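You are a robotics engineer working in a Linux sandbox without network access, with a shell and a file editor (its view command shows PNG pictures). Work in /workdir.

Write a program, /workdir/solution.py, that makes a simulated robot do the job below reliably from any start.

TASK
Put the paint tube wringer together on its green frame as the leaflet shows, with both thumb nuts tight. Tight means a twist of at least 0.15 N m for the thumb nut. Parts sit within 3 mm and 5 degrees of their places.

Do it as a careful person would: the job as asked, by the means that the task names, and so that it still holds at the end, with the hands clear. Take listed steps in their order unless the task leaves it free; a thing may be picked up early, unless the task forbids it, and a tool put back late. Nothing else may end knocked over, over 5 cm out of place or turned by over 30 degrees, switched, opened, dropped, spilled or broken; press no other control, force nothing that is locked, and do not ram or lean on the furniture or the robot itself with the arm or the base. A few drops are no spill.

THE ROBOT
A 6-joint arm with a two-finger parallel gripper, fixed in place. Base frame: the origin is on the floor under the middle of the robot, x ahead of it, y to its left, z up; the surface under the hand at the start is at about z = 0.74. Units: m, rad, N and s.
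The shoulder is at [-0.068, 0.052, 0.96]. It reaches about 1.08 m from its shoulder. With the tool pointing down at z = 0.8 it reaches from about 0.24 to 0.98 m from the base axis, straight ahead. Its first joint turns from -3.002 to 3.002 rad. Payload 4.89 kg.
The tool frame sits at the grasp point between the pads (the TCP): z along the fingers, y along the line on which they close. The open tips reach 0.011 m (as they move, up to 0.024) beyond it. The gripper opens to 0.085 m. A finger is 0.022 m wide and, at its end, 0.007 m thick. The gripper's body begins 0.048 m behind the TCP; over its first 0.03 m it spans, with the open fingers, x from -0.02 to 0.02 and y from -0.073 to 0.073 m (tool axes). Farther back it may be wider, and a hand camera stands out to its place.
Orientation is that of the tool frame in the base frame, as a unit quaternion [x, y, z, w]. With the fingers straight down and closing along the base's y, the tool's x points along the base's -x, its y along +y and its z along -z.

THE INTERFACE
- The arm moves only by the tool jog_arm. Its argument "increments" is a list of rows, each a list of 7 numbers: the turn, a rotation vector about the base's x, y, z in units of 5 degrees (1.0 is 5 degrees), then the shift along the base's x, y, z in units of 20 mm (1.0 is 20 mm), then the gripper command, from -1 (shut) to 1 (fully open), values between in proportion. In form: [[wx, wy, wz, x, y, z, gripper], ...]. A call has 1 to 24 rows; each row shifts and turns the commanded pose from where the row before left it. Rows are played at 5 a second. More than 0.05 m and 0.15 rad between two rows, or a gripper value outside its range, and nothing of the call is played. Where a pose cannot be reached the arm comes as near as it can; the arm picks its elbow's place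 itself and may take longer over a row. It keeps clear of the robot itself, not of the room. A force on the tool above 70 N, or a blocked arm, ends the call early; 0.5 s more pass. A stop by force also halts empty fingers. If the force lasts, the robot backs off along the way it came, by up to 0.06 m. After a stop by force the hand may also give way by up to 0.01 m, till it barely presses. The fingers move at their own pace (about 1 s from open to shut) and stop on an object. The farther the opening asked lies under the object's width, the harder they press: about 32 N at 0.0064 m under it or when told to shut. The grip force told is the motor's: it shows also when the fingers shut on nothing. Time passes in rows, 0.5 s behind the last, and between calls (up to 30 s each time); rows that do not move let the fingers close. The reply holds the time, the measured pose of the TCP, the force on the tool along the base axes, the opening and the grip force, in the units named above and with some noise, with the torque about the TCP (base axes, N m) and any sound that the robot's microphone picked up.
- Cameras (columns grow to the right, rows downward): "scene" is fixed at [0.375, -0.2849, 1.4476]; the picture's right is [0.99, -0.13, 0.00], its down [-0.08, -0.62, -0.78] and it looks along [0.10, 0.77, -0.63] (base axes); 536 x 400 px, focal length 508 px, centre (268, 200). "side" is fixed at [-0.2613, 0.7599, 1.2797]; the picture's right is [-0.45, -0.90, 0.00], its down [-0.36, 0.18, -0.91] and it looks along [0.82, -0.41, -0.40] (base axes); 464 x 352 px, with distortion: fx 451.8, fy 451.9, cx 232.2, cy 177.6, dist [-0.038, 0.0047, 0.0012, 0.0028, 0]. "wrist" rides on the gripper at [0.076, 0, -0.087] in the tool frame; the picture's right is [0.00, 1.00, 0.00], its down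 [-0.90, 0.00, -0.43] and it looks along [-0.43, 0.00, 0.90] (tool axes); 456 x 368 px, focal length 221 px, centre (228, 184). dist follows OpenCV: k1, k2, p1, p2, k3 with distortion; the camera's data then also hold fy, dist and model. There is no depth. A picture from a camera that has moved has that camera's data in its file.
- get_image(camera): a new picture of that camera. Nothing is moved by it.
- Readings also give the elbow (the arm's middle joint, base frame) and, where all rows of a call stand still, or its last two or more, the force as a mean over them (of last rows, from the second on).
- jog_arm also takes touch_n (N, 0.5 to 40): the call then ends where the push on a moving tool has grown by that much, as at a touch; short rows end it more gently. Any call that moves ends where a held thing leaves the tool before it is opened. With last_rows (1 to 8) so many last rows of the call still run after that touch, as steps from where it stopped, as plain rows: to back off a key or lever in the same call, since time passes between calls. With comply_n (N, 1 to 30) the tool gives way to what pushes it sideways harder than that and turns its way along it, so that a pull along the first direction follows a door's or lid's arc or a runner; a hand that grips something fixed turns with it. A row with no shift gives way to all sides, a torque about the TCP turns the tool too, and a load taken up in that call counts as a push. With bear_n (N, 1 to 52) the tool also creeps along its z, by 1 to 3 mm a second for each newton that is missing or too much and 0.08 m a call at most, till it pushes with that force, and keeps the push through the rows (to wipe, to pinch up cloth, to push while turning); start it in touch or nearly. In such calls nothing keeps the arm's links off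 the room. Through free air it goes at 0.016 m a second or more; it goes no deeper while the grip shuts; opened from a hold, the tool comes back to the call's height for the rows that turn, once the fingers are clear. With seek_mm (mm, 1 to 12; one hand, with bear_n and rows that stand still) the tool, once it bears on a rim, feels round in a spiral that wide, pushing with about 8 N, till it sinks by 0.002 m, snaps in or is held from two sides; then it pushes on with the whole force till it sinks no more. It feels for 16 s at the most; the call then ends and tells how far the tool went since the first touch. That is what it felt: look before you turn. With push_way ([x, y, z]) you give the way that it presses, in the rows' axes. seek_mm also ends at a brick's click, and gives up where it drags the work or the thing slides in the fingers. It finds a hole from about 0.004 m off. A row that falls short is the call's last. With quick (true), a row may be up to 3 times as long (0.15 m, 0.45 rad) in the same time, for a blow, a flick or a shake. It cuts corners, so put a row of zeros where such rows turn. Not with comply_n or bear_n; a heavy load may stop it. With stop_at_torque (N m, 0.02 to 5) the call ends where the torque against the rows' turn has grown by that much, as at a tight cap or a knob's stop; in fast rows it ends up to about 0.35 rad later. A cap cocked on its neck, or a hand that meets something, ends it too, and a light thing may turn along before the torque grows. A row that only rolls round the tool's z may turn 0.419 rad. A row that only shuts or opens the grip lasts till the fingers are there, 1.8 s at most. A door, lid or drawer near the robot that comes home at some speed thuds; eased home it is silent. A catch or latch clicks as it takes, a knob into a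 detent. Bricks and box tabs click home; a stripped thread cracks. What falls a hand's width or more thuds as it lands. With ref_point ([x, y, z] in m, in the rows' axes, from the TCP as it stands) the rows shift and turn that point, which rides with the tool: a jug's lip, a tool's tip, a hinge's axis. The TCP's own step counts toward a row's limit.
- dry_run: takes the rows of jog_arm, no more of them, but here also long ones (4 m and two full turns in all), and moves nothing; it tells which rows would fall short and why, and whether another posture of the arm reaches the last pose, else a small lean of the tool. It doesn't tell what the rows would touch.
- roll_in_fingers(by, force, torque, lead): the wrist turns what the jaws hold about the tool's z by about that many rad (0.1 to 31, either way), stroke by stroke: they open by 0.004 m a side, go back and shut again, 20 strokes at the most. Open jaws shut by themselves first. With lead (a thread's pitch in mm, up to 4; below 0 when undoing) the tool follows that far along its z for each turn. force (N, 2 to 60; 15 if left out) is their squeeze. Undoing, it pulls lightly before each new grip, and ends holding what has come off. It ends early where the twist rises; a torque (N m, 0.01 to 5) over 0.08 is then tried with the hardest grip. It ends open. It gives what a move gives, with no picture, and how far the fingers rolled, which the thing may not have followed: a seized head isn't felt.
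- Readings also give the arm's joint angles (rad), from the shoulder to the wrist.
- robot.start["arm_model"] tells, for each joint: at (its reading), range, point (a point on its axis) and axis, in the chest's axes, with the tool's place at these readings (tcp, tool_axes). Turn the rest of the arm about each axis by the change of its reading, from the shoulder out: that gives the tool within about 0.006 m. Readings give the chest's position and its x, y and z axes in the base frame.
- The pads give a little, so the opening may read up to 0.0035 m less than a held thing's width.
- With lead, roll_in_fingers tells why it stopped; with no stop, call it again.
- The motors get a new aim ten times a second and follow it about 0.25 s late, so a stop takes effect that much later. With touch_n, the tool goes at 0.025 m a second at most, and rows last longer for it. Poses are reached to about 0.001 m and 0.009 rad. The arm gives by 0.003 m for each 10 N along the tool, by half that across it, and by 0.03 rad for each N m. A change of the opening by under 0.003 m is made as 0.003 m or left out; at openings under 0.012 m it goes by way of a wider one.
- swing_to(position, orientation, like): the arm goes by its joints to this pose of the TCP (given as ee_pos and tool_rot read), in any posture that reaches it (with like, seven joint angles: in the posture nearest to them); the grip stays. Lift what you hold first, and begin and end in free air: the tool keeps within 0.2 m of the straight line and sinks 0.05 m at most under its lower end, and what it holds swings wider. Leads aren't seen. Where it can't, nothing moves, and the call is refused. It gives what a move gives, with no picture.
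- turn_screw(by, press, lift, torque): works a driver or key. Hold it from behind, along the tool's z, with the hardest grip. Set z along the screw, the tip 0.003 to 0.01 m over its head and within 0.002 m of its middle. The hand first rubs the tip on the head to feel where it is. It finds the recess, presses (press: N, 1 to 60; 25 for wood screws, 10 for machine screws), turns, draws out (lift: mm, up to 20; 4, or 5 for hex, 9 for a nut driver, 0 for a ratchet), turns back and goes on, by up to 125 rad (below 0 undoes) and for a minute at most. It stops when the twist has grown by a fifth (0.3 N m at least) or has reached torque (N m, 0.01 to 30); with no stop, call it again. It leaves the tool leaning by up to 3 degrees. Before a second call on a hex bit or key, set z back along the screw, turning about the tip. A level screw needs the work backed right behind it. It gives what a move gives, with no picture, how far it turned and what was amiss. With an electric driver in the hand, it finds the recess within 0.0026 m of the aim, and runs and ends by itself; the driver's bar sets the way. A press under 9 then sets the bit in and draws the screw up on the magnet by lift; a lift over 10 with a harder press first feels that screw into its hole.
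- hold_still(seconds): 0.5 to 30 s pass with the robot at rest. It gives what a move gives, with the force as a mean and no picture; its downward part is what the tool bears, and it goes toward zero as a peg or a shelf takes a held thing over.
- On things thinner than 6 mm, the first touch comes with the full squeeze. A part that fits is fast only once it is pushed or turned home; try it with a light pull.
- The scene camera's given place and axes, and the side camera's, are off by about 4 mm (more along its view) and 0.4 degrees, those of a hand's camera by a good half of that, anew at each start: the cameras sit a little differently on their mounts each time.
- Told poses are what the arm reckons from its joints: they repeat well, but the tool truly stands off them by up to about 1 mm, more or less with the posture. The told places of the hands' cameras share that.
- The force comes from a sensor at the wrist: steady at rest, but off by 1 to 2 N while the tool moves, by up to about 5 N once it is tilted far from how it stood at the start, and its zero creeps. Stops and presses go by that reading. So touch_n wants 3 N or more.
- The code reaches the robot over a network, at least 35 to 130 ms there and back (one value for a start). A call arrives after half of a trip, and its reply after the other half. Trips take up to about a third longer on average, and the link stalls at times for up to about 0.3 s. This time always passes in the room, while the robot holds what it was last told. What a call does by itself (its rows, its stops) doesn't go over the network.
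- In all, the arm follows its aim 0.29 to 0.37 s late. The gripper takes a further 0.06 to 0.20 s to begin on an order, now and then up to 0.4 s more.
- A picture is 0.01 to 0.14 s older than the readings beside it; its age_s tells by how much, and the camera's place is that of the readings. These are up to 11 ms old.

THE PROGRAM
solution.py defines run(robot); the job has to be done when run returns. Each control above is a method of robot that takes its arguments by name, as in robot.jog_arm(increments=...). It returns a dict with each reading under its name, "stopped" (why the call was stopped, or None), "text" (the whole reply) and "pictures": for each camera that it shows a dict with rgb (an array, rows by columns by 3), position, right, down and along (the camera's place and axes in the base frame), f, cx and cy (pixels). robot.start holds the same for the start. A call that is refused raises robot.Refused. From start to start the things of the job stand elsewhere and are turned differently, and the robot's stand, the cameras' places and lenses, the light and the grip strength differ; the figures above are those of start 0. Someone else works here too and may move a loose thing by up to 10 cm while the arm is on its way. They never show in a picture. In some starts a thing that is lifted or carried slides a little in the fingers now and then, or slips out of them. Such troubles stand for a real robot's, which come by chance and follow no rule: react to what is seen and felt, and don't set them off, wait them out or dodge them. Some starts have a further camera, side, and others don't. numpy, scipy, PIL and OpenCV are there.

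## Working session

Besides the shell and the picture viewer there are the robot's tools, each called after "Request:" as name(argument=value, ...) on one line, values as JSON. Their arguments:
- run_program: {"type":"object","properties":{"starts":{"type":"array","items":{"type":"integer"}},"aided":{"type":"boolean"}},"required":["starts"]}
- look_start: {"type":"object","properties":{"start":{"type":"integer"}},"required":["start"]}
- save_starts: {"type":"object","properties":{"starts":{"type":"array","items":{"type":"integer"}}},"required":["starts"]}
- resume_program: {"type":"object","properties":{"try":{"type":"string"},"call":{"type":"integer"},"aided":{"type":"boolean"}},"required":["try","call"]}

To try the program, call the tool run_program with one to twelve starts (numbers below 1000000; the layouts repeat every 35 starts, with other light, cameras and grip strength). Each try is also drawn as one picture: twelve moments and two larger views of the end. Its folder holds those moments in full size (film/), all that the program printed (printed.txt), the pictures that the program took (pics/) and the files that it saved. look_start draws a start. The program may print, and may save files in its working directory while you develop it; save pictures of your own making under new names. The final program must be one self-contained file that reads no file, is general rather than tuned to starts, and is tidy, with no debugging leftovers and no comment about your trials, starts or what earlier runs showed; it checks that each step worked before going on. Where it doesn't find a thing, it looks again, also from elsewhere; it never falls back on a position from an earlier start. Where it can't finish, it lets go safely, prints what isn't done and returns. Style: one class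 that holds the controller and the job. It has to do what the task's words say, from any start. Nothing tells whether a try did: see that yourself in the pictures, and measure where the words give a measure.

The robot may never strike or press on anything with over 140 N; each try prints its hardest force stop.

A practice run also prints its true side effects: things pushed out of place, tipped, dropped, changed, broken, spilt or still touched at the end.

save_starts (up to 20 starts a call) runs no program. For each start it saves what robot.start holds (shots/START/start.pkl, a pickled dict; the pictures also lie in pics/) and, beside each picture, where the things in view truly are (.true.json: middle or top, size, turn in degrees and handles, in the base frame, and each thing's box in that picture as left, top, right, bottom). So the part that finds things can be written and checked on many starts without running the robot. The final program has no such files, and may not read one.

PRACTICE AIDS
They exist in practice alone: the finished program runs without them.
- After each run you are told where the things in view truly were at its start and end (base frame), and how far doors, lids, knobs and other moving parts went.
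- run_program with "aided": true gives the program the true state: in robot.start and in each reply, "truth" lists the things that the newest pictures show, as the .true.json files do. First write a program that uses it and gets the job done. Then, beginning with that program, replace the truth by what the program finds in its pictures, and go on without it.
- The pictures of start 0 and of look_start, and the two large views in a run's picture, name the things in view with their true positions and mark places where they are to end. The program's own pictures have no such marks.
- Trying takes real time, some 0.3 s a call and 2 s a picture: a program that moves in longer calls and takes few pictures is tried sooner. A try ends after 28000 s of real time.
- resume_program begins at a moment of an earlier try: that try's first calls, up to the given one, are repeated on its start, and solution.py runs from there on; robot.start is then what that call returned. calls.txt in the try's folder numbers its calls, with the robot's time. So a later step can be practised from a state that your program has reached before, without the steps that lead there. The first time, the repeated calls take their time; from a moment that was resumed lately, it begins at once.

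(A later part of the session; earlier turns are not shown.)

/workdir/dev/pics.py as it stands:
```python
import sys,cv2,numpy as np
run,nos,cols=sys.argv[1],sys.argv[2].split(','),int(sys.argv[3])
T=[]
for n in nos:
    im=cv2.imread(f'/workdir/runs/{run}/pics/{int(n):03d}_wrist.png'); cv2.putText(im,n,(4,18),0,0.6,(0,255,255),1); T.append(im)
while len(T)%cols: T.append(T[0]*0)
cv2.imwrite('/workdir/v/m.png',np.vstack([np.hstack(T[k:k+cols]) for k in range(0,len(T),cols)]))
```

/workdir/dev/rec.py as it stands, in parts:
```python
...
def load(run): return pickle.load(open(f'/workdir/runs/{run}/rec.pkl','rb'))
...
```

View /workdir/v/m.png

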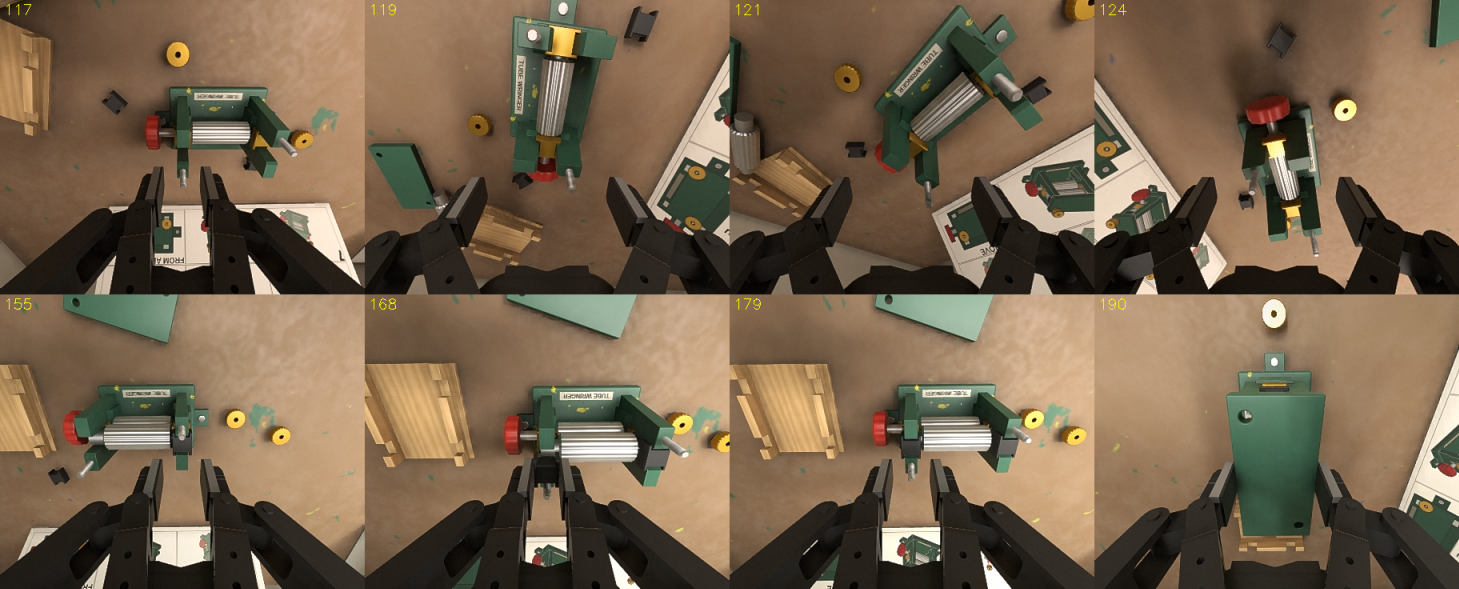

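Request:
run_program(starts=[1050,1052,1053,1054,1055,1056,1057,1058,1059,1060,1061,1062])

```text
start 1050: the program ran to its end; ended at 892 s after 264 calls; force stops 0; side effects: none; picture: runs/035_start1050/film.png
truly, at the start (base frame, m): drive roller middle [0.588, 0.182, 0.757], turned 142.0 degrees; upper roller middle [0.468, 0.379, 0.753], turned 164.0 degrees; brass spacer middle [0.578, 0.332, 0.746], turned -65.0 degrees; pressure block middle [0.679, 0.527, 0.747], turned 119.0 degrees; brass spacer middle [0.724, 0.487, 0.746], turned 143.0 degrees; pressure block middle [0.351, 0.534, 0.747], turned -35.0 degrees; bridge plate middle [0.517, 0.571, 0.745], turned -137.0 degrees; thumb nut middle [0.381, 0.33, 0.748], turned 84.0 degrees; thumb nut middle [0.612, 0.571, 0.748], turned 122.0 degrees; teal colour block middle [0.272, 0.668, 0.748], turned -39.0 degrees; knurled knob middle [0.187, 0.739, 0.748], turned -45.0 degrees; red colour block middle [0.332, 0.728, 0.748], turned -39.0 degrees
truly, at the end (base frame, m): drive roller middle [0.656, 0.433, 0.782], turned -45.0 degrees; upper roller middle [0.644, 0.445, 0.81], turned 135.0 degrees; brass spacer middle [0.675, 0.414, 0.796], turned -44.0 degrees; pressure block middle [0.612, 0.478, 0.825], turned 135.0 degrees; brass spacer middle [0.612, 0.477, 0.796], turned -45.0 degrees; pressure block middle [0.675, 0.414, 0.825], turned -45.0 degrees; bridge plate middle [0.644, 0.446, 0.838], turned 135.0 degrees; thumb nut middle [0.688, 0.426, 0.851], turned 47.0 degrees; thumb nut middle [0.599, 0.465, 0.851], turned 93.0 degrees; roller rest middle [0.778, 0.297, 0.753], turned -45.0 degrees; leaflet middle [0.857, 0.629, 0.873], turned -53.0 degrees

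start 1052: the program ran to its end; ended at 1076 s after 311 calls; force stops 0; side effects: none; picture: runs/035_start1052/film.png
truly, at the start (base frame, m): drive roller middle [0.386, 0.424, 0.757], turned -45.0 degrees; upper roller middle [0.517, 0.286, 0.753], turned -21.0 degrees; brass spacer middle [0.41, 0.675, 0.746], turned 36.0 degrees; pressure block middle [0.475, 0.788, 0.747], turned -132.0 degrees; brass spacer middle [0.504, 0.657, 0.746], turned -95.0 degrees; pressure block middle [0.346, 0.709, 0.747], turned -123.0 degrees; bridge plate middle [0.505, 0.461, 0.745], turned -34.0 degrees; thumb nut middle [0.611, 0.471, 0.748], turned -15.0 degrees; thumb nut middle [0.688, 0.526, 0.748], turned 154.0 degrees
truly, at the end (base frame, m): drive roller middle [0.55, 0.54, 0.782], turned -45.0 degrees; upper roller middle [0.537, 0.552, 0.81], turned -45.0 degrees; brass spacer middle [0.569, 0.52, 0.796], turned -45.0 degrees; pressure block middle [0.569, 0.52, 0.825], turned 135.0 degrees; brass spacer middle [0.506, 0.584, 0.796], turned -45.0 degrees; pressure block middle [0.505, 0.584, 0.825], turned -45.0 degrees; bridge plate middle [0.537, 0.552, 0.838], turned -45.0 degrees; thumb nut middle [0.493, 0.571, 0.851], turned -126.0 degrees; thumb nut middle [0.582, 0.533, 0.851], turned 131.0 degrees; leaflet middle [0.776, 0.645, 0.873], turned -49.0 degrees; roller rest middle [0.672, 0.403, 0.753], turned -45.0 degrees

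start 1053: the program ran to its end; ended at 1069 s after 293 calls; force stops 0; side effects: none; picture: runs/035_start1053/film.png
truly, at the start (base frame, m): drive roller middle [0.696, 0.156, 0.757], turned -23.0 degrees; upper roller middle [0.522, 0.405, 0.753], turned 151.0 degrees; brass spacer middle [0.42, 0.361, 0.746], turned -141.0 degrees; pressure block middle [0.434, 0.55, 0.747], turned -137.0 degrees; brass spacer middle [0.614, 0.265, 0.746], turned -15.0 degrees; pressure block middle [0.715, 0.534, 0.747], turned 139.0 degrees; bridge plate middle [0.547, 0.56, 0.745], turned 114.0 degrees; thumb nut middle [0.746, 0.434, 0.748], turned 149.0 degrees; thumb nut middle [0.845, 0.361, 0.748], turned 105.0 degrees; teal colour block middle [0.272, 0.668, 0.748], turned -39.0 degrees; knurled knob middle [0.187, 0.739, 0.748], turned -45.0 degrees
truly, at the end (base frame, m): drive roller middle [0.657, 0.433, 0.782], turned -45.0 degrees; upper roller middle [0.644, 0.445, 0.81], turned -45.0 degrees; brass spacer middle [0.675, 0.414, 0.796], turned -45.0 degrees; pressure block middle [0.675, 0.414, 0.825], turned 135.0 degrees; brass spacer middle [0.612, 0.477, 0.796], turned -45.0 degrees; pressure block middle [0.612, 0.478, 0.825], turned 135.0 degrees; bridge plate middle [0.644, 0.446, 0.838], turned 135.0 degrees; thumb nut middle [0.599, 0.465, 0.851], turned 108.0 degrees; thumb nut middle [0.688, 0.426, 0.851], turned 73.0 degrees; roller rest middle [0.778, 0.297, 0.753], turned -45.0 degrees; leaflet middle [0.895, 0.564, 0.873], turned -49.0 degrees

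start 1054: the program ran to its end; ended at 1034 s after 303 calls; force stops 0; side effects: none; picture: runs/035_start1054/film.png
truly, at the start (base frame, m): drive roller middle [0.816, 0.183, 0.757], turned -140.0 degrees; upper roller middle [0.699, 0.551, 0.753], turned 2.0 degrees; brass spacer middle [0.663, 0.622, 0.746], turned 44.0 degrees; pressure block middle [0.479, 0.436, 0.747], turned -21.0 degrees; brass spacer middle [0.518, 0.617, 0.746], turned -31.0 degrees; pressure block middle [0.547, 0.383, 0.747], turned -34.0 degrees; bridge plate middle [0.613, 0.221, 0.745], turned -76.0 degrees; thumb nut middle [0.347, 0.494, 0.748], turned 177.0 degrees; thumb nut middle [0.493, 0.512, 0.748], turned 178.0 degrees
truly, at the end (base frame, m): drive roller middle [0.655, 0.433, 0.782], turned -45.0 degrees; upper roller middle [0.644, 0.444, 0.81], turned -45.0 degrees; brass spacer middle [0.611, 0.478, 0.796], turned -45.0 degrees; pressure block middle [0.676, 0.413, 0.825], turned -45.0 degrees; brass spacer middle [0.676, 0.413, 0.796], turned -45.0 degrees; pressure block middle [0.612, 0.477, 0.825], turned -45.0 degrees; bridge plate middle [0.643, 0.445, 0.838], turned 135.0 degrees; thumb nut middle [0.688, 0.426, 0.851], turned 120.0 degrees; thumb nut middle [0.599, 0.465, 0.851], turned 151.0 degrees; roller rest middle [0.784, 0.263, 0.753], turned -41.0 degrees; leaflet middle [0.878, 0.639, 0.873], turned -44.0 degrees

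start 1055: the program ran to its end; ended at 833 s after 225 calls; force stops 0; side effects: none; picture: runs/035_start1055/film.png
truly, at the start (base frame, m): drive roller middle [0.907, 0.484, 0.757], turned -74.0 degrees; upper roller middle [0.508, 0.431, 0.763], turned -107.0 degrees; brass spacer middle [0.63, 0.474, 0.746], turned -113.0 degrees; pressure block middle [0.639, 0.688, 0.747], turned 164.0 degrees; brass spacer middle [0.584, 0.511, 0.746], turned -78.0 degrees; pressure block middle [0.549, 0.777, 0.747], turned -24.0 degrees; bridge plate middle [0.489, 0.422, 0.745], turned 129.0 degrees; thumb nut middle [0.458, 0.559, 0.748], turned -43.0 degrees; thumb nut middle [0.539, 0.612, 0.748], turned 35.0 degrees
truly, at the end (base frame, m): drive roller middle [0.691, 0.539, 0.782], turned -45.0 degrees; upper roller middle [0.679, 0.552, 0.81], turned 135.0 degrees; brass spacer middle [0.711, 0.519, 0.796], turned -44.0 degrees; pressure block middle [0.647, 0.583, 0.825], turned 135.0 degrees; brass spacer middle [0.647, 0.583, 0.796], turned -45.0 degrees; pressure block middle [0.711, 0.52, 0.825], turned -44.0 degrees; bridge plate middle [0.68, 0.552, 0.838], turned 135.0 degrees; thumb nut middle [0.723, 0.532, 0.851], turned -103.0 degrees; thumb nut middle [0.634, 0.571, 0.851], turned -8.0 degrees; roller rest middle [0.813, 0.403, 0.753], turned -45.0 degrees; leaflet middle [0.919, 0.72, 0.873], turned -47.0 degrees

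start 1056: the program ran to its end; ended at 1031 s after 293 calls; force stops 0; side effects: none; picture: runs/035_start1056/film.png
truly, at the start (base frame, m): drive roller middle [0.655, 0.351, 0.757], turned 12.0 degrees; upper roller middle [0.756, 0.618, 0.753], turned -82.0 degrees; brass spacer middle [0.42, 0.753, 0.746], turned 131.0 degrees; pressure block middle [0.396, 0.8, 0.747], turned 166.0 degrees; brass spacer middle [0.36, 0.576, 0.746], turned 7.0 degrees; pressure block middle [0.499, 0.541, 0.747], turned -166.0 degrees; bridge plate middle [0.509, 0.398, 0.745], turned 124.0 degrees; thumb nut middle [0.485, 0.674, 0.748], turned 30.0 degrees; thumb nut middle [0.55, 0.739, 0.748], turned 102.0 degrees
truly, at the end (base frame, m): drive roller middle [0.621, 0.61, 0.782], turned -45.0 degrees; upper roller middle [0.608, 0.622, 0.81], turned 135.0 degrees; brass spacer middle [0.577, 0.654, 0.796], turned 135.0 degrees; pressure block middle [0.64, 0.59, 0.825], turned 136.0 degrees; brass spacer middle [0.64, 0.591, 0.796], turned -45.0 degrees; pressure block middle [0.577, 0.654, 0.825], turned -45.0 degrees; bridge plate middle [0.609, 0.622, 0.838], turned -45.0 degrees; thumb nut middle [0.564, 0.641, 0.851], turned 3.0 degrees; thumb nut middle [0.653, 0.603, 0.851], turned 51.0 degrees; roller rest middle [0.742, 0.473, 0.753], turned -45.0 degrees; leaflet middle [0.861, 0.789, 0.873], turned -41.0 degrees

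start 1057: the program ran to its end; ended at 934 s after 274 calls; force stops 0; side effects: none; picture: runs/035_start1057/film.png
truly, at the start (base frame, m): drive roller middle [0.727, 0.275, 0.757], turned -131.0 degrees; upper roller middle [0.571, 0.39, 0.753], turned -176.0 degrees; brass spacer middle [0.485, 0.522, 0.746], turned -133.0 degrees; pressure block middle [0.529, 0.452, 0.747], turned 21.0 degrees; brass spacer middle [0.396, 0.426, 0.746], turned 48.0 degrees; pressure block middle [0.512, 0.328, 0.747], turned -120.0 degrees; bridge plate middle [0.749, 0.544, 0.745], turned -41.0 degrees; thumb nut middle [0.492, 0.666, 0.748], turned 8.0 degrees; thumb nut middle [0.387, 0.534, 0.748], turned 64.0 degrees; roller rest middle [0.742, 0.403, 0.753], turned -45.0 degrees
truly, at the end (base frame, m): drive roller middle [0.62, 0.539, 0.782], turned -45.0 degrees; upper roller middle [0.608, 0.551, 0.81], turned 135.0 degrees; brass spacer middle [0.576, 0.584, 0.796], turned 135.0 degrees; pressure block middle [0.576, 0.584, 0.825], turned 135.0 degrees; brass spacer middle [0.64, 0.52, 0.796], turned 135.0 degrees; pressure block middle [0.64, 0.52, 0.825], turned -45.0 degrees; bridge plate middle [0.608, 0.551, 0.838], turned -45.0 degrees; thumb nut middle [0.563, 0.571, 0.851], turned -36.0 degrees; thumb nut middle [0.652, 0.533, 0.851], turned 21.0 degrees; roller rest middle [0.742, 0.403, 0.753], turned -45.0 degrees; leaflet middle [0.875, 0.679, 0.873], turned -41.0 degrees

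start 1058: the program ran to its end; ended at 869 s after 245 calls; force stops 0; side effects: none; picture: runs/035_start1058/film.png
truly, at the start (base frame, m): drive roller middle [0.867, 0.214, 0.757], turned 45.0 degrees; upper roller middle [0.615, 0.355, 0.753], turned -57.0 degrees; brass spacer middle [0.525, 0.521, 0.746], turned 110.0 degrees; pressure block middle [0.483, 0.576, 0.747], turned 129.0 degrees; brass spacer middle [0.586, 0.643, 0.746], turned -50.0 degrees; pressure block middle [0.622, 0.585, 0.747], turned 68.0 degrees; bridge plate middle [0.459, 0.385, 0.745], turned -162.0 degrees; thumb nut middle [0.758, 0.411, 0.748], turned -16.0 degrees; thumb nut middle [0.658, 0.548, 0.748], turned -167.0 degrees; teal colour block middle [0.272, 0.668, 0.748], turned -39.0 degrees; red colour block middle [0.332, 0.728, 0.748], turned -39.0 degrees; knurled knob middle [0.187, 0.739, 0.748], turned -45.0 degrees
truly, at the end (base frame, m): drive roller middle [0.657, 0.433, 0.782], turned -45.0 degrees; upper roller middle [0.642, 0.446, 0.81], turned -45.0 degrees; brass spacer middle [0.612, 0.477, 0.796], turned 136.0 degrees; pressure block middle [0.675, 0.414, 0.825], turned 135.0 degrees; brass spacer middle [0.675, 0.414, 0.796], turned -45.0 degrees; pressure block middle [0.612, 0.477, 0.825], turned 135.0 degrees; bridge plate middle [0.644, 0.446, 0.838], turned 135.0 degrees; thumb nut middle [0.688, 0.427, 0.851], turned -38.0 degrees; thumb nut middle [0.599, 0.465, 0.851], turned 168.0 degrees; roller rest middle [0.778, 0.297, 0.753], turned -45.0 degrees; leaflet middle [0.875, 0.643, 0.873], turned -44.0 degrees

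start 1059: the program ran to its end; ended at 913 s after 270 calls; force stops 0; side effects: none; picture: runs/035_start1059/film.png
truly, at the start (base frame, m): drive roller middle [0.857, 0.26, 0.757], turned -118.0 degrees; upper roller middle [0.885, 0.509, 0.753], turned 101.0 degrees; brass spacer middle [0.415, 0.744, 0.746], turned 137.0 degrees; pressure block middle [0.585, 0.68, 0.747], turned 53.0 degrees; brass spacer middle [0.602, 0.371, 0.746], turned 142.0 degrees; pressure block middle [0.639, 0.708, 0.747], turned -146.0 degrees; bridge plate middle [0.551, 0.437, 0.745], turned 31.0 degrees; thumb nut middle [0.455, 0.583, 0.748], turned 60.0 degrees; thumb nut middle [0.475, 0.647, 0.748], turned 92.0 degrees
truly, at the end (base frame, m): drive roller middle [0.69, 0.539, 0.782], turned -45.0 degrees; upper roller middle [0.679, 0.552, 0.81], turned -45.0 degrees; brass spacer middle [0.71, 0.52, 0.796], turned 135.0 degrees; pressure block middle [0.647, 0.583, 0.825], turned 135.0 degrees; brass spacer middle [0.647, 0.583, 0.796], turned 135.0 degrees; pressure block middle [0.71, 0.52, 0.825], turned 135.0 degrees; bridge plate middle [0.679, 0.552, 0.838], turned -45.0 degrees; thumb nut middle [0.723, 0.533, 0.851], turned 20.0 degrees; thumb nut middle [0.634, 0.571, 0.851], turned 60.0 degrees; roller rest middle [0.813, 0.403, 0.753], turned -45.0 degrees; leaflet middle [0.832, 0.8, 0.873], turned -43.0 degrees

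start 1060: the program ran to its end; ended at 849 s after 242 calls; force stops 0; side effects: none; picture: runs/035_start1060/film.png
truly, at the start (base frame, m): drive roller middle [0.81, 0.287, 0.764], turned -16.0 degrees; upper roller middle [0.579, 0.331, 0.763], turned 79.0 degrees; brass spacer middle [0.454, 0.666, 0.746], turned 144.0 degrees; pressure block middle [0.495, 0.578, 0.747], turned -79.0 degrees; brass spacer middle [0.679, 0.242, 0.746], turned -59.0 degrees; pressure block middle [0.396, 0.453, 0.747], turned 152.0 degrees; bridge plate middle [0.559, 0.362, 0.745], turned -39.0 degrees; thumb nut middle [0.291, 0.518, 0.748], turned 174.0 degrees; thumb nut middle [0.484, 0.426, 0.748], turned 122.0 degrees
truly, at the end (base frame, m): drive roller middle [0.621, 0.468, 0.782], turned -45.0 degrees; upper roller middle [0.608, 0.481, 0.81], turned -45.0 degrees; brass spacer middle [0.576, 0.513, 0.796], turned 135.0 degrees; pressure block middle [0.576, 0.513, 0.825], turned -45.0 degrees; brass spacer middle [0.639, 0.449, 0.796], turned -45.0 degrees; pressure block middle [0.64, 0.45, 0.825], turned 135.0 degrees; bridge plate middle [0.608, 0.481, 0.838], turned -45.0 degrees; thumb nut middle [0.652, 0.462, 0.851], turned 121.0 degrees; thumb nut middle [0.563, 0.5, 0.851], turned 99.0 degrees; leaflet middle [0.869, 0.576, 0.873], turned -43.0 degrees; roller rest middle [0.802, 0.327, 0.753], turned -16.0 degrees

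start 1061: the program ran to its end; ended at 1093 s after 320 calls; force stops 0; side effects: none; picture: runs/035_start1061/film.png
truly, at the start (base frame, m): drive roller middle [0.71, 0.133, 0.757], turned -39.0 degrees; upper roller middle [0.826, 0.392, 0.753], turned 139.0 degrees; brass spacer middle [0.725, 0.489, 0.746], turned -153.0 degrees; pressure block middle [0.647, 0.531, 0.747], turned -158.0 degrees; brass spacer middle [0.612, 0.363, 0.746], turned -100.0 degrees; pressure block middle [0.576, 0.535, 0.747], turned 49.0 degrees; bridge plate middle [0.46, 0.45, 0.745], turned 91.0 degrees; thumb nut middle [0.541, 0.256, 0.748], turned -109.0 degrees; thumb nut middle [0.739, 0.383, 0.748], turned -92.0 degrees; roller rest middle [0.778, 0.297, 0.753], turned -45.0 degrees
truly, at the end (base frame, m): drive roller middle [0.656, 0.432, 0.782], turned -45.0 degrees; upper roller middle [0.644, 0.445, 0.81], turned 135.0 degrees; brass spacer middle [0.612, 0.478, 0.796], turned -45.0 degrees; pressure block middle [0.612, 0.477, 0.825], turned 135.0 degrees; brass spacer middle [0.676, 0.414, 0.796], turned -45.0 degrees; pressure block middle [0.675, 0.414, 0.825], turned 135.0 degrees; bridge plate middle [0.643, 0.446, 0.838], turned -45.0 degrees; thumb nut middle [0.688, 0.426, 0.851], turned -139.0 degrees; thumb nut middle [0.599, 0.465, 0.851], turned -89.0 degrees; leaflet middle [0.824, 0.616, 0.873], turned -44.0 degrees; roller rest middle [0.778, 0.297, 0.753], turned -45.0 degrees

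start 1062: the program ran to its end; ended at 1073 s after 305 calls; force stops 0; side effects: none; picture: runs/035_start1062/film.png
truly, at the start (base frame, m): drive roller middle [0.627, 0.393, 0.757], turned 127.0 degrees; upper roller middle [0.865, 0.405, 0.753], turned -129.0 degrees; brass spacer middle [0.435, 0.609, 0.746], turned 13.0 degrees; pressure block middle [0.694, 0.657, 0.747], turned -61.0 degrees; brass spacer middle [0.594, 0.832, 0.746], turned 69.0 degrees; pressure block middle [0.735, 0.595, 0.747], turned 124.0 degrees; bridge plate middle [0.473, 0.464, 0.745], turned 35.0 degrees; thumb nut middle [0.542, 0.708, 0.748], turned 69.0 degrees; thumb nut middle [0.431, 0.684, 0.748], turned 150.0 degrees
truly, at the end (base frame, m): drive roller middle [0.621, 0.61, 0.782], turned -45.0 degrees; upper roller middle [0.609, 0.622, 0.81], turned 135.0 degrees; brass spacer middle [0.576, 0.654, 0.796], turned -45.0 degrees; pressure block middle [0.577, 0.654, 0.825], turned -45.0 degrees; brass spacer middle [0.64, 0.591, 0.796], turned 135.0 degrees; pressure block middle [0.64, 0.59, 0.825], turned 135.0 degrees; bridge plate middle [0.609, 0.623, 0.838], turned -45.0 degrees; thumb nut middle [0.564, 0.641, 0.851], turned 120.0 degrees; thumb nut middle [0.653, 0.603, 0.851], turned 98.0 degrees; roller rest middle [0.742, 0.474, 0.753], turned -45.0 degrees; leaflet middle [0.856, 0.799, 0.873], turned -47.0 degrees
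```

Request:
run_program(starts=[1063,1064,1065,1066,1067,1068,1069,1070,1071,1072,1073])

```text
start 1063: the program ran to its end; ended at 1027 s after 307 calls; force stops 0; side effects: none; picture: runs/036_start1063/film.png
truly, at the start (base frame, m): drive roller middle [0.934, 0.264, 0.757], turned -102.0 degrees; upper roller middle [0.844, 0.562, 0.753], turned -118.0 degrees; brass spacer middle [0.55, 0.339, 0.746], turned 128.0 degrees; pressure block middle [0.437, 0.629, 0.747], turned -106.0 degrees; brass spacer middle [0.521, 0.713, 0.746], turned -127.0 degrees; pressure block middle [0.623, 0.338, 0.747], turned 18.0 degrees; bridge plate middle [0.611, 0.435, 0.745], turned 26.0 degrees; thumb nut middle [0.791, 0.642, 0.748], turned 146.0 degrees; thumb nut middle [0.469, 0.504, 0.748], turned 177.0 degrees
truly, at the end (base frame, m): drive roller middle [0.727, 0.504, 0.782], turned -45.0 degrees; upper roller middle [0.713, 0.517, 0.81], turned -45.0 degrees; brass spacer middle [0.746, 0.485, 0.796], turned 135.0 degrees; pressure block middle [0.746, 0.485, 0.825], turned -45.0 degrees; brass spacer middle [0.682, 0.548, 0.796], turned 135.0 degrees; pressure block middle [0.682, 0.548, 0.825], turned 135.0 degrees; bridge plate middle [0.714, 0.516, 0.838], turned -45.0 degrees; thumb nut middle [0.67, 0.535, 0.851], turned 103.0 degrees; thumb nut middle [0.759, 0.497, 0.851], turned 130.0 degrees; roller rest middle [0.849, 0.368, 0.753], turned -45.0 degrees; leaflet middle [0.881, 0.778, 0.873], turned -43.0 degrees

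start 1064: the program ran to its end; ended at 1039 s after 307 calls; force stops 0; side effects: none; picture: runs/036_start1064/film.png
truly, at the start (base frame, m): drive roller middle [0.533, -0.66, 0.757], turned 85.0 degrees; upper roller middle [0.673, -0.336, 0.753], turned -79.0 degrees; brass spacer middle [0.571, -0.241, 0.746], turned -176.0 degrees; pressure block middle [0.575, -0.314, 0.747], turned -9.0 degrees; brass spacer middle [0.447, -0.457, 0.746], turned -138.0 degrees; pressure block middle [0.797, -0.288, 0.747], turned -30.0 degrees; bridge plate middle [0.874, -0.303, 0.745], turned -91.0 degrees; thumb nut middle [0.757, -0.437, 0.748], turned 123.0 degrees; thumb nut middle [0.544, -0.415, 0.748], turned -141.0 degrees
truly, at the end (base frame, m): drive roller middle [0.67, -0.507, 0.782], turned -90.0 degrees; upper roller middle [0.67, -0.491, 0.81], turned 90.0 degrees; brass spacer middle [0.67, -0.535, 0.796], turned -90.0 degrees; pressure block middle [0.67, -0.445, 0.825], turned 90.0 degrees; brass spacer middle [0.67, -0.445, 0.796], turned -90.0 degrees; pressure block middle [0.67, -0.535, 0.825], turned -90.0 degrees; bridge plate middle [0.67, -0.49, 0.838], turned -90.0 degrees; thumb nut middle [0.652, -0.445, 0.851], turned 73.0 degrees; thumb nut middle [0.688, -0.535, 0.851], turned -174.0 degrees; leaflet middle [0.915, -0.608, 0.873], turned -87.0 degrees; roller rest middle [0.66, -0.69, 0.753], turned -90.0 degrees

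start 1065: the program ran to its end; ended at 933 s after 266 calls; force stops 0; side effects: none; picture: runs/036_start1065/film.png
truly, at the start (base frame, m): drive roller middle [0.338, -0.534, 0.757], turned 108.0 degrees; upper roller middle [0.566, -0.527, 0.754], turned 10.0 degrees; brass spacer middle [0.701, -0.411, 0.746], turned -161.0 degrees; pressure block middle [0.396, -0.267, 0.747], turned -80.0 degrees; brass spacer middle [0.428, -0.511, 0.746], turned -172.0 degrees; pressure block middle [0.707, -0.273, 0.747], turned 109.0 degrees; bridge plate middle [0.535, -0.3, 0.745], turned -117.0 degrees; thumb nut middle [0.571, -0.134, 0.748], turned -157.0 degrees; thumb nut middle [0.768, -0.224, 0.748], turned 127.0 degrees; teal colour block middle [0.515, -0.02, 0.748], turned -84.0 degrees; red colour block middle [0.6, -0.02, 0.748], turned -84.0 degrees; pink colour block middle [0.685, -0.02, 0.748], turned -97.0 degrees; knurled knob middle [0.505, 0.09, 0.748], turned -90.0 degrees; yellow colour block middle [0.77, -0.02, 0.748], turned -87.0 degrees
truly, at the end (base frame, m): drive roller middle [0.62, -0.457, 0.782], turned -90.0 degrees; upper roller middle [0.62, -0.439, 0.81], turned -90.0 degrees; brass spacer middle [0.62, -0.395, 0.796], turned -90.0 degrees; pressure block middle [0.62, -0.485, 0.825], turned -90.0 degrees; brass spacer middle [0.62, -0.485, 0.796], turned -90.0 degrees; pressure block middle [0.62, -0.395, 0.825], turned 90.0 degrees; bridge plate middle [0.62, -0.44, 0.838], turned 90.0 degrees; thumb nut middle [0.638, -0.485, 0.851], turned 157.0 degrees; thumb nut middle [0.602, -0.395, 0.851], turned 80.0 degrees; roller rest middle [0.61, -0.64, 0.753], turned -90.0 degrees; leaflet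 middle [0.887, -0.537, 0.873], turned -77.0 degrees

start 1066: the program ran to its end; ended at 936 s after 255 calls; force stops 0; side effects: none; picture: runs/036_start1066/film.png
truly, at the start (base frame, m): drive roller middle [0.752, -0.241, 0.757], turned 56.0 degrees; upper roller middle [0.518, -0.176, 0.753], turned 83.0 degrees; brass spacer middle [0.637, 0.011, 0.746], turned -88.0 degrees; pressure block middle [0.701, -0.065, 0.747], turned 170.0 degrees; brass spacer middle [0.628, -0.051, 0.746], turned 146.0 degrees; pressure block middle [0.585, -0.173, 0.747], turned 111.0 degrees; bridge plate middle [0.723, 0.041, 0.745], turned 77.0 degrees; thumb nut middle [0.564, -0.053, 0.748], turned -85.0 degrees; thumb nut middle [0.631, 0.114, 0.748], turned -78.0 degrees; teal colour block middle [0.565, 0.23, 0.748], turned -84.0 degrees; red colour block middle [0.65, 0.23, 0.748], turned -84.0 degrees; pink colour block middle [0.735, 0.23, 0.748], turned -97.0 degrees; knurled knob middle [0.555, 0.34, 0.748], turned -90.0 degrees
truly, at the end (base frame, m): drive roller middle [0.67, -0.209, 0.782], turned -90.0 degrees; upper roller middle [0.67, -0.19, 0.81], turned 90.0 degrees; brass spacer middle [0.67, -0.235, 0.796], turned -90.0 degrees; pressure block middle [0.67, -0.145, 0.825], turned -90.0 degrees; brass spacer middle [0.67, -0.145, 0.796], turned 90.0 degrees; pressure block middle [0.67, -0.235, 0.825], turned 90.0 degrees; bridge plate middle [0.67, -0.19, 0.838], turned -90.0 degrees; thumb nut middle [0.652, -0.145, 0.851], turned -126.0 degrees; thumb nut middle [0.688, -0.235, 0.851], turned -140.0 degrees; roller rest middle [0.66, -0.39, 0.753], turned -90.0 degrees; leaflet middle [0.932, -0.169, 0.873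], turned -92.0 degrees

start 1067: the program ran to its end; ended at 1010 s after 293 calls; force stops 0; side effects: none; picture: runs/036_start1067/film.png
truly, at the start (base frame, m): drive roller middle [0.675, 0.216, 0.757], turned -173.0 degrees; upper roller middle [0.844, 0.532, 0.753], turned 62.0 degrees; brass spacer middle [0.6, 0.5, 0.746], turned -113.0 degrees; pressure block middle [0.679, 0.393, 0.747], turned -41.0 degrees; brass spacer middle [0.665, 0.708, 0.746], turned 172.0 degrees; pressure block middle [0.724, 0.326, 0.747], turned 92.0 degrees; bridge plate middle [0.547, 0.399, 0.745], turned 148.0 degrees; thumb nut middle [0.509, 0.635, 0.748], turned -154.0 degrees; thumb nut middle [0.582, 0.567, 0.748], turned -159.0 degrees
truly, at the end (base frame, m): drive roller middle [0.726, 0.504, 0.782], turned -45.0 degrees; upper roller middle [0.715, 0.516, 0.81], turned -45.0 degrees; brass spacer middle [0.682, 0.548, 0.796], turned 135.0 degrees; pressure block middle [0.683, 0.548, 0.825], turned -45.0 degrees; brass spacer middle [0.746, 0.485, 0.796], turned 135.0 degrees; pressure block middle [0.746, 0.484, 0.825], turned 135.0 degrees; bridge plate middle [0.714, 0.517, 0.838], turned 135.0 degrees; thumb nut middle [0.759, 0.497, 0.851], turned 160.0 degrees; thumb nut middle [0.67, 0.535, 0.851], turned 177.0 degrees; roller rest middle [0.849, 0.368, 0.753], turned -45.0 degrees; leaflet middle [0.952, 0.689, 0.873], turned -44.0 degrees

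start 1068: the program ran to its end; ended at 902 s after 241 calls; force stops 0; side effects: none; picture: runs/036_start1068/film.png
truly, at the start (base frame, m): drive roller middle [0.771, 0.395, 0.764], turned -21.0 degrees; upper roller middle [0.805, 0.581, 0.753], turned 157.0 degrees; brass spacer middle [0.569, 0.447, 0.746], turned 128.0 degrees; pressure block middle [0.324, 0.587, 0.747], turned -69.0 degrees; brass spacer middle [0.561, 0.528, 0.746], turned 110.0 degrees; pressure block middle [0.339, 0.649, 0.747], turned -44.0 degrees; bridge plate middle [0.455, 0.397, 0.745], turned -67.0 degrees; thumb nut middle [0.679, 0.505, 0.748], turned 88.0 degrees; thumb nut middle [0.693, 0.696, 0.748], turned -126.0 degrees
truly, at the end (base frame, m): drive roller middle [0.621, 0.609, 0.782], turned -45.0 degrees; upper roller middle [0.608, 0.622, 0.81], turned 135.0 degrees; brass spacer middle [0.64, 0.591, 0.796], turned 135.0 degrees; pressure block middle [0.64, 0.591, 0.825], turned -45.0 degrees; brass spacer middle [0.576, 0.654, 0.796], turned 135.0 degrees; pressure block middle [0.576, 0.654, 0.825], turned -45.0 degrees; bridge plate middle [0.608, 0.623, 0.838], turned 135.0 degrees; thumb nut middle [0.653, 0.603, 0.851], turned 20.0 degrees; thumb nut middle [0.564, 0.641, 0.851], turned 0.0 degrees; leaflet middle [0.773, 0.842, 0.873], turned -47.0 degrees; roller rest middle [0.767, 0.434, 0.753], turned -22.0 degrees

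start 1069: the program ran to its end; ended at 1037 s after 272 calls; force stops 0; side effects: none; picture: runs/036_start1069/film.png
truly, at the start (base frame, m): drive roller middle [0.758, 0.243, 0.758], turned -79.0 degrees; upper roller middle [0.808, 0.443, 0.753], turned 28.0 degrees; brass spacer middle [0.506, 0.341, 0.746], turned -156.0 degrees; pressure block middle [0.54, 0.603, 0.747], turned -25.0 degrees; brass spacer middle [0.633, 0.581, 0.746], turned -126.0 degrees; pressure block middle [0.704, 0.549, 0.747], turned -92.0 degrees; bridge plate middle [0.555, 0.256, 0.745], turned 91.0 degrees; thumb nut middle [0.374, 0.456, 0.748], turned -178.0 degrees; thumb nut middle [0.477, 0.568, 0.748], turned -39.0 degrees
truly, at the end (base frame, m): drive roller middle [0.62, 0.469, 0.782], turned -45.0 degrees; upper roller middle [0.609, 0.48, 0.81], turned -45.0 degrees; brass spacer middle [0.64, 0.449, 0.796], turned 135.0 degrees; pressure block middle [0.576, 0.513, 0.825], turned -45.0 degrees; brass spacer middle [0.576, 0.513, 0.796], turned -45.0 degrees; pressure block middle [0.64, 0.449, 0.825], turned -45.0 degrees; bridge plate middle [0.607, 0.481, 0.838], turned -45.0 degrees; thumb nut middle [0.652, 0.462, 0.851], turned 130.0 degrees; thumb nut middle [0.563, 0.5, 0.851], turned -73.0 degrees; roller rest middle [0.701, 0.343, 0.753], turned -56.0 degrees; leaflet middle [0.833, 0.676, 0.873], turned -41.0 degrees

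start 1070: the program ran to its end; ended at 1055 s after 304 calls; force stops 0; side effects: none; picture: runs/036_start1070/film.png
truly, at the start (base frame, m): drive roller middle [0.754, 0.206, 0.757], turned -43.0 degrees; upper roller middle [0.635, 0.43, 0.763], turned -168.0 degrees; brass spacer middle [0.518, 0.385, 0.746], turned 149.0 degrees; pressure block middle [0.62, 0.581, 0.747], turned -37.0 degrees; brass spacer middle [0.745, 0.655, 0.746], turned -48.0 degrees; pressure block middle [0.845, 0.386, 0.747], turned 150.0 degrees; bridge plate middle [0.618, 0.466, 0.745], turned -43.0 degrees; thumb nut middle [0.517, 0.591, 0.748], turned -60.0 degrees; thumb nut middle [0.837, 0.461, 0.748], turned 54.0 degrees
truly, at the end (base frame, m): drive roller middle [0.728, 0.503, 0.782], turned -45.0 degrees; upper roller middle [0.715, 0.515, 0.81], turned 135.0 degrees; brass spacer middle [0.746, 0.484, 0.796], turned 135.0 degrees; pressure block middle [0.682, 0.548, 0.825], turned -45.0 degrees; brass spacer middle [0.683, 0.548, 0.796], turned -45.0 degrees; pressure block middle [0.746, 0.484, 0.825], turned 135.0 degrees; bridge plate middle [0.714, 0.515, 0.838], turned -45.0 degrees; thumb nut middle [0.67, 0.535, 0.851], turned -98.0 degrees; thumb nut middle [0.759, 0.497, 0.851], turned 15.0 degrees; roller rest middle [0.766, 0.309, 0.753], turned -53.0 degrees; leaflet middle [0.879, 0.748, 0.873], turned -38.0 degrees

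start 1071: the program ran to its end; ended at 1042 s after 307 calls; force stops 0; side effects: none; picture: runs/036_start1071/film.png
truly, at the start (base frame, m): drive roller middle [0.49, -0.753, 0.757], turned 21.0 degrees; upper roller middle [0.631, -0.621, 0.753], turned 51.0 degrees; brass spacer middle [0.551, -0.452, 0.746], turned -6.0 degrees; pressure block middle [0.688, -0.455, 0.747], turned -7.0 degrees; brass spacer middle [0.716, -0.502, 0.746], turned -135.0 degrees; pressure block middle [0.752, -0.254, 0.747], turned -28.0 degrees; bridge plate middle [0.28, -0.562, 0.745], turned 123.0 degrees; thumb nut middle [0.509, -0.363, 0.748], turned 121.0 degrees; thumb nut middle [0.686, -0.391, 0.748], turned 46.0 degrees; roller rest middle [0.403, -0.672, 0.753], turned -135.0 degrees
truly, at the end (base frame, m): drive roller middle [0.539, -0.551, 0.782], turned -135.0 degrees; upper roller middle [0.553, -0.537, 0.81], turned 45.0 degrees; brass spacer middle [0.584, -0.505, 0.796], turned 45.0 degrees; pressure block middle [0.584, -0.505, 0.825], turned 45.0 degrees; brass spacer middle [0.52, -0.57, 0.796], turned -135.0 degrees; pressure block middle [0.52, -0.569, 0.825], turned 45.0 degrees; bridge plate middle [0.551, -0.537, 0.838], turned 45.0 degrees; thumb nut middle [0.571, -0.493, 0.851], turned 104.0 degrees; thumb nut middle [0.532, -0.582, 0.851], turned -8.0 degrees; roller rest middle [0.403, -0.672, 0.753], turned -135.0 degrees; leaflet middle [0.79, -0.7, 0.873], turned -132.0 degrees

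start 1072: the program ran to its end; ended at 836 s after 229 calls; force stops 0; side effects: none; picture: runs/036_start1072/film.png
truly, at the start (base frame, m): drive roller middle [0.705, 0.36, 0.764], turned -30.0 degrees; upper roller middle [0.494, 0.413, 0.753], turned -95.0 degrees; brass spacer middle [0.391, 0.593, 0.746], turned 34.0 degrees; pressure block middle [0.483, 0.724, 0.747], turned 151.0 degrees; brass spacer middle [0.576, 0.674, 0.746], turned -101.0 degrees; pressure block middle [0.672, 0.515, 0.747], turned -9.0 degrees; bridge plate middle [0.372, 0.48, 0.745], turned 11.0 degrees; thumb nut middle [0.417, 0.831, 0.748], turned -51.0 degrees; thumb nut middle [0.464, 0.643, 0.748], turned 166.0 degrees
truly, at the end (base frame, m): drive roller middle [0.55, 0.539, 0.782], turned -45.0 degrees; upper roller middle [0.538, 0.551, 0.81], turned 135.0 degrees; brass spacer middle [0.505, 0.584, 0.796], turned 135.0 degrees; pressure block middle [0.505, 0.584, 0.825], turned 135.0 degrees; brass spacer middle [0.569, 0.52, 0.796], turned -44.0 degrees; bridge plate middle [0.537, 0.552, 0.838], turned -45.0 degrees; thumb nut middle [0.582, 0.533, 0.851], turned -105.0 degrees; thumb nut middle [0.493, 0.571, 0.851], turned -167.0 degrees; roller rest middle [0.708, 0.399, 0.753], turned -30.0 degrees; leaflet middle [0.704, 0.764, 0.873], turned -48.0 degrees

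start 1073: the program ran to its end; ended at 1208 s after 322 calls; force stops 0; side effects: none; picture: runs/036_start1073/film.png
truly, at the start (base frame, m): drive roller middle [0.81, 0.163, 0.757], turned -130.0 degrees; upper roller middle [0.726, 0.398, 0.753], turned -155.0 degrees; brass spacer middle [0.584, 0.522, 0.746], turned -157.0 degrees; pressure block middle [0.476, 0.387, 0.747], turned -124.0 degrees; brass spacer middle [0.592, 0.589, 0.746], turned -162.0 degrees; pressure block middle [0.764, 0.576, 0.747], turned -44.0 degrees; bridge plate middle [0.484, 0.531, 0.745], turned -133.0 degrees; thumb nut middle [0.421, 0.594, 0.748], turned -6.0 degrees; thumb nut middle [0.71, 0.639, 0.748], turned 59.0 degrees
truly, at the end (base frame, m): drive roller middle [0.691, 0.469, 0.782], turned -45.0 degrees; upper roller middle [0.679, 0.481, 0.81], turned 135.0 degrees; brass spacer middle [0.647, 0.513, 0.796], turned 135.0 degrees; pressure block middle [0.711, 0.449, 0.825], turned -45.0 degrees; brass spacer middle [0.71, 0.449, 0.796], turned -45.0 degrees; pressure block middle [0.647, 0.513, 0.825], turned -45.0 degrees; bridge plate middle [0.679, 0.481, 0.838], turned 135.0 degrees; thumb nut middle [0.723, 0.462, 0.851], turned -50.0 degrees; thumb nut middle [0.634, 0.5, 0.851], turned 39.0 degrees; roller rest middle [0.813, 0.332, 0.753], turned -45.0 degrees; leaflet middle [0.846, 0.704, 0.873], turned -44.0 degrees
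```

```bash
cd /workdir; cat runs/03[456]_*/printed.txt | wc -c; cut -d' ' -f4- runs/03[456]_*/calls.txt | cut -c1-60 | sort | uniq -c | sort -rn | head -8; ls runs/036_start1072/pics | grep wrist.png | cut -c1-3 | tr '\n' ' '; echo; cat runs/036_start1072/pics/$(ls runs/036_start1072/pics | grep wrist.json | sed -n 30p) | tr -d ' \n' | cut -c1-500; echo; md5sum solution.py runs/036_start1072/solution.py
```

```text
0
   7017 jog_arm
   2673 get_image
    214 roll_in_fingers
000 004 006 009 011 014 016 019 022 024 027 029 032 034 037 039 042 044 047 055 062 069 072 080 082 090 092 100 103 110 112 114 116 119 122 130 132 138 144 146 154 156 161 164 171 173 179 181 189 191 196 198 206 208 213 230 232 239 241 248 263 
{"position":[0.5162,0.4654,0.9762],"right":[-0.7133,0.7009,-0.0007],"down":[0.6347,0.6464,0.4235],"along":[0.2972,0.3016,-0.9059],"f":221.3,"cx":228.0,"cy":184.0,"age_s":0.023}

9acad64ecb2db407db784c23aeb7bfe2  solution.py
9acad64ecb2db407db784c23aeb7bfe2  runs/036_start1072/solution.py
```

```bash
cd /workdir; python3 - <<'E'
import glob,json,numpy as np
n=0
for run in sorted(glob.glob('runs/03[456]_*')):
    J=sorted(glob.glob(run+'/pics/*_wrist.json'))
    no=[int(j.split('/')[-1][:3]) for j in J]; D=[json.load(open(j)) for j in J]
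    sl=[round(np.degrees(np.arccos(-d['along'][2]))/5)*5 for d in D]; z=[d['position'][2] for d in D]
    hits=[]
    for k in range(17,len(D)-3):
        if sl[k:k+3]==[25,20,25] and min(z[k:k+3])>0.99: hits.append(('near',no[k-1],no[k]))
        if sl[k]==45 and sl[k+3]<=10 and z[k+3]>1.04: hits.append(('frame',no[k-1],no[k]))
    if hits: n+=1; print(run[5:],hits)
print(n)
E
cd dev; python3 pics.py 036_start1072 161,173,179,189 4; python3 -c "
import cv2
b=cv2.imread('/workdir/v/m.png');cv2.imwrite('/workdir/v/m.png',cv2.resize(b,None,fx=0.8,fy=0.8,interpolation=cv2.INTER_AREA))"
```

```text
034_start1041 [('near', 130, 133)]
034_start1042 [('near', 233, 242)]
034_start1043 [('near', 153, 164)]
034_start1045 [('near', 67, 70), ('near', 297, 299)]
034_start1046 [('near', 67, 79), ('near', 155, 157)]
034_start1048 [('near', 44, 47), ('near', 278, 289), ('near', 304, 313)]
034_start1049 [('near', 43, 46), ('near', 88, 97), ('near', 166, 169)]
035_start1050 [('near', 42, 45)]
035_start1052 [('near', 44, 47), ('near', 208, 210)]
035_start1053 [('near', 141, 144)]
035_start1054 [('frame', 119, 129), ('frame', 214, 225)]
035_start1057 [('near', 264, 267)]
035_start1058 [('near', 232, 240)]
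035_start1061 [('near', 46, 58)]
035_start1062 [('near', 43, 46)]
036_start1063 [('near', 294, 296)]
036_start1064 [('near', 214, 224)]
036_start1065 [('near', 256, 259)]
036_start1066 [('near', 86, 88)]
036_start1071 [('near', 45, 57)]
036_start1073 [('near', 113, 115), ('near', 132, 140)]
21
```

View /workdir/v/m.png

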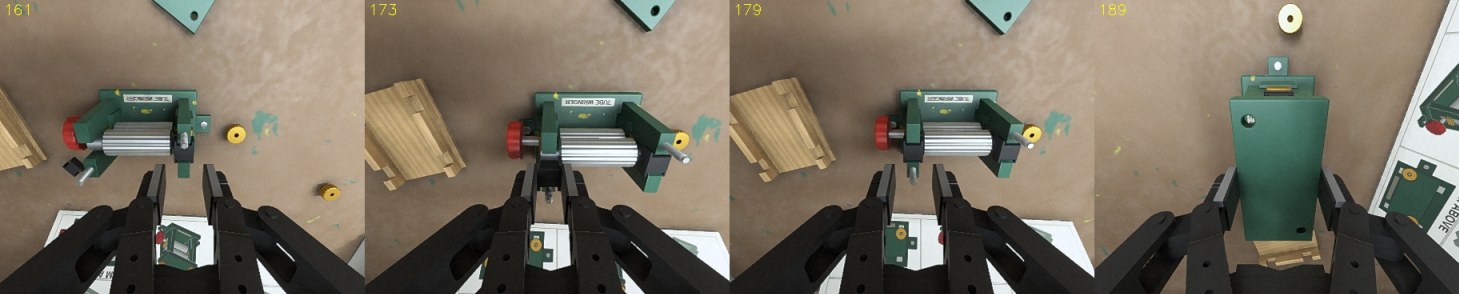

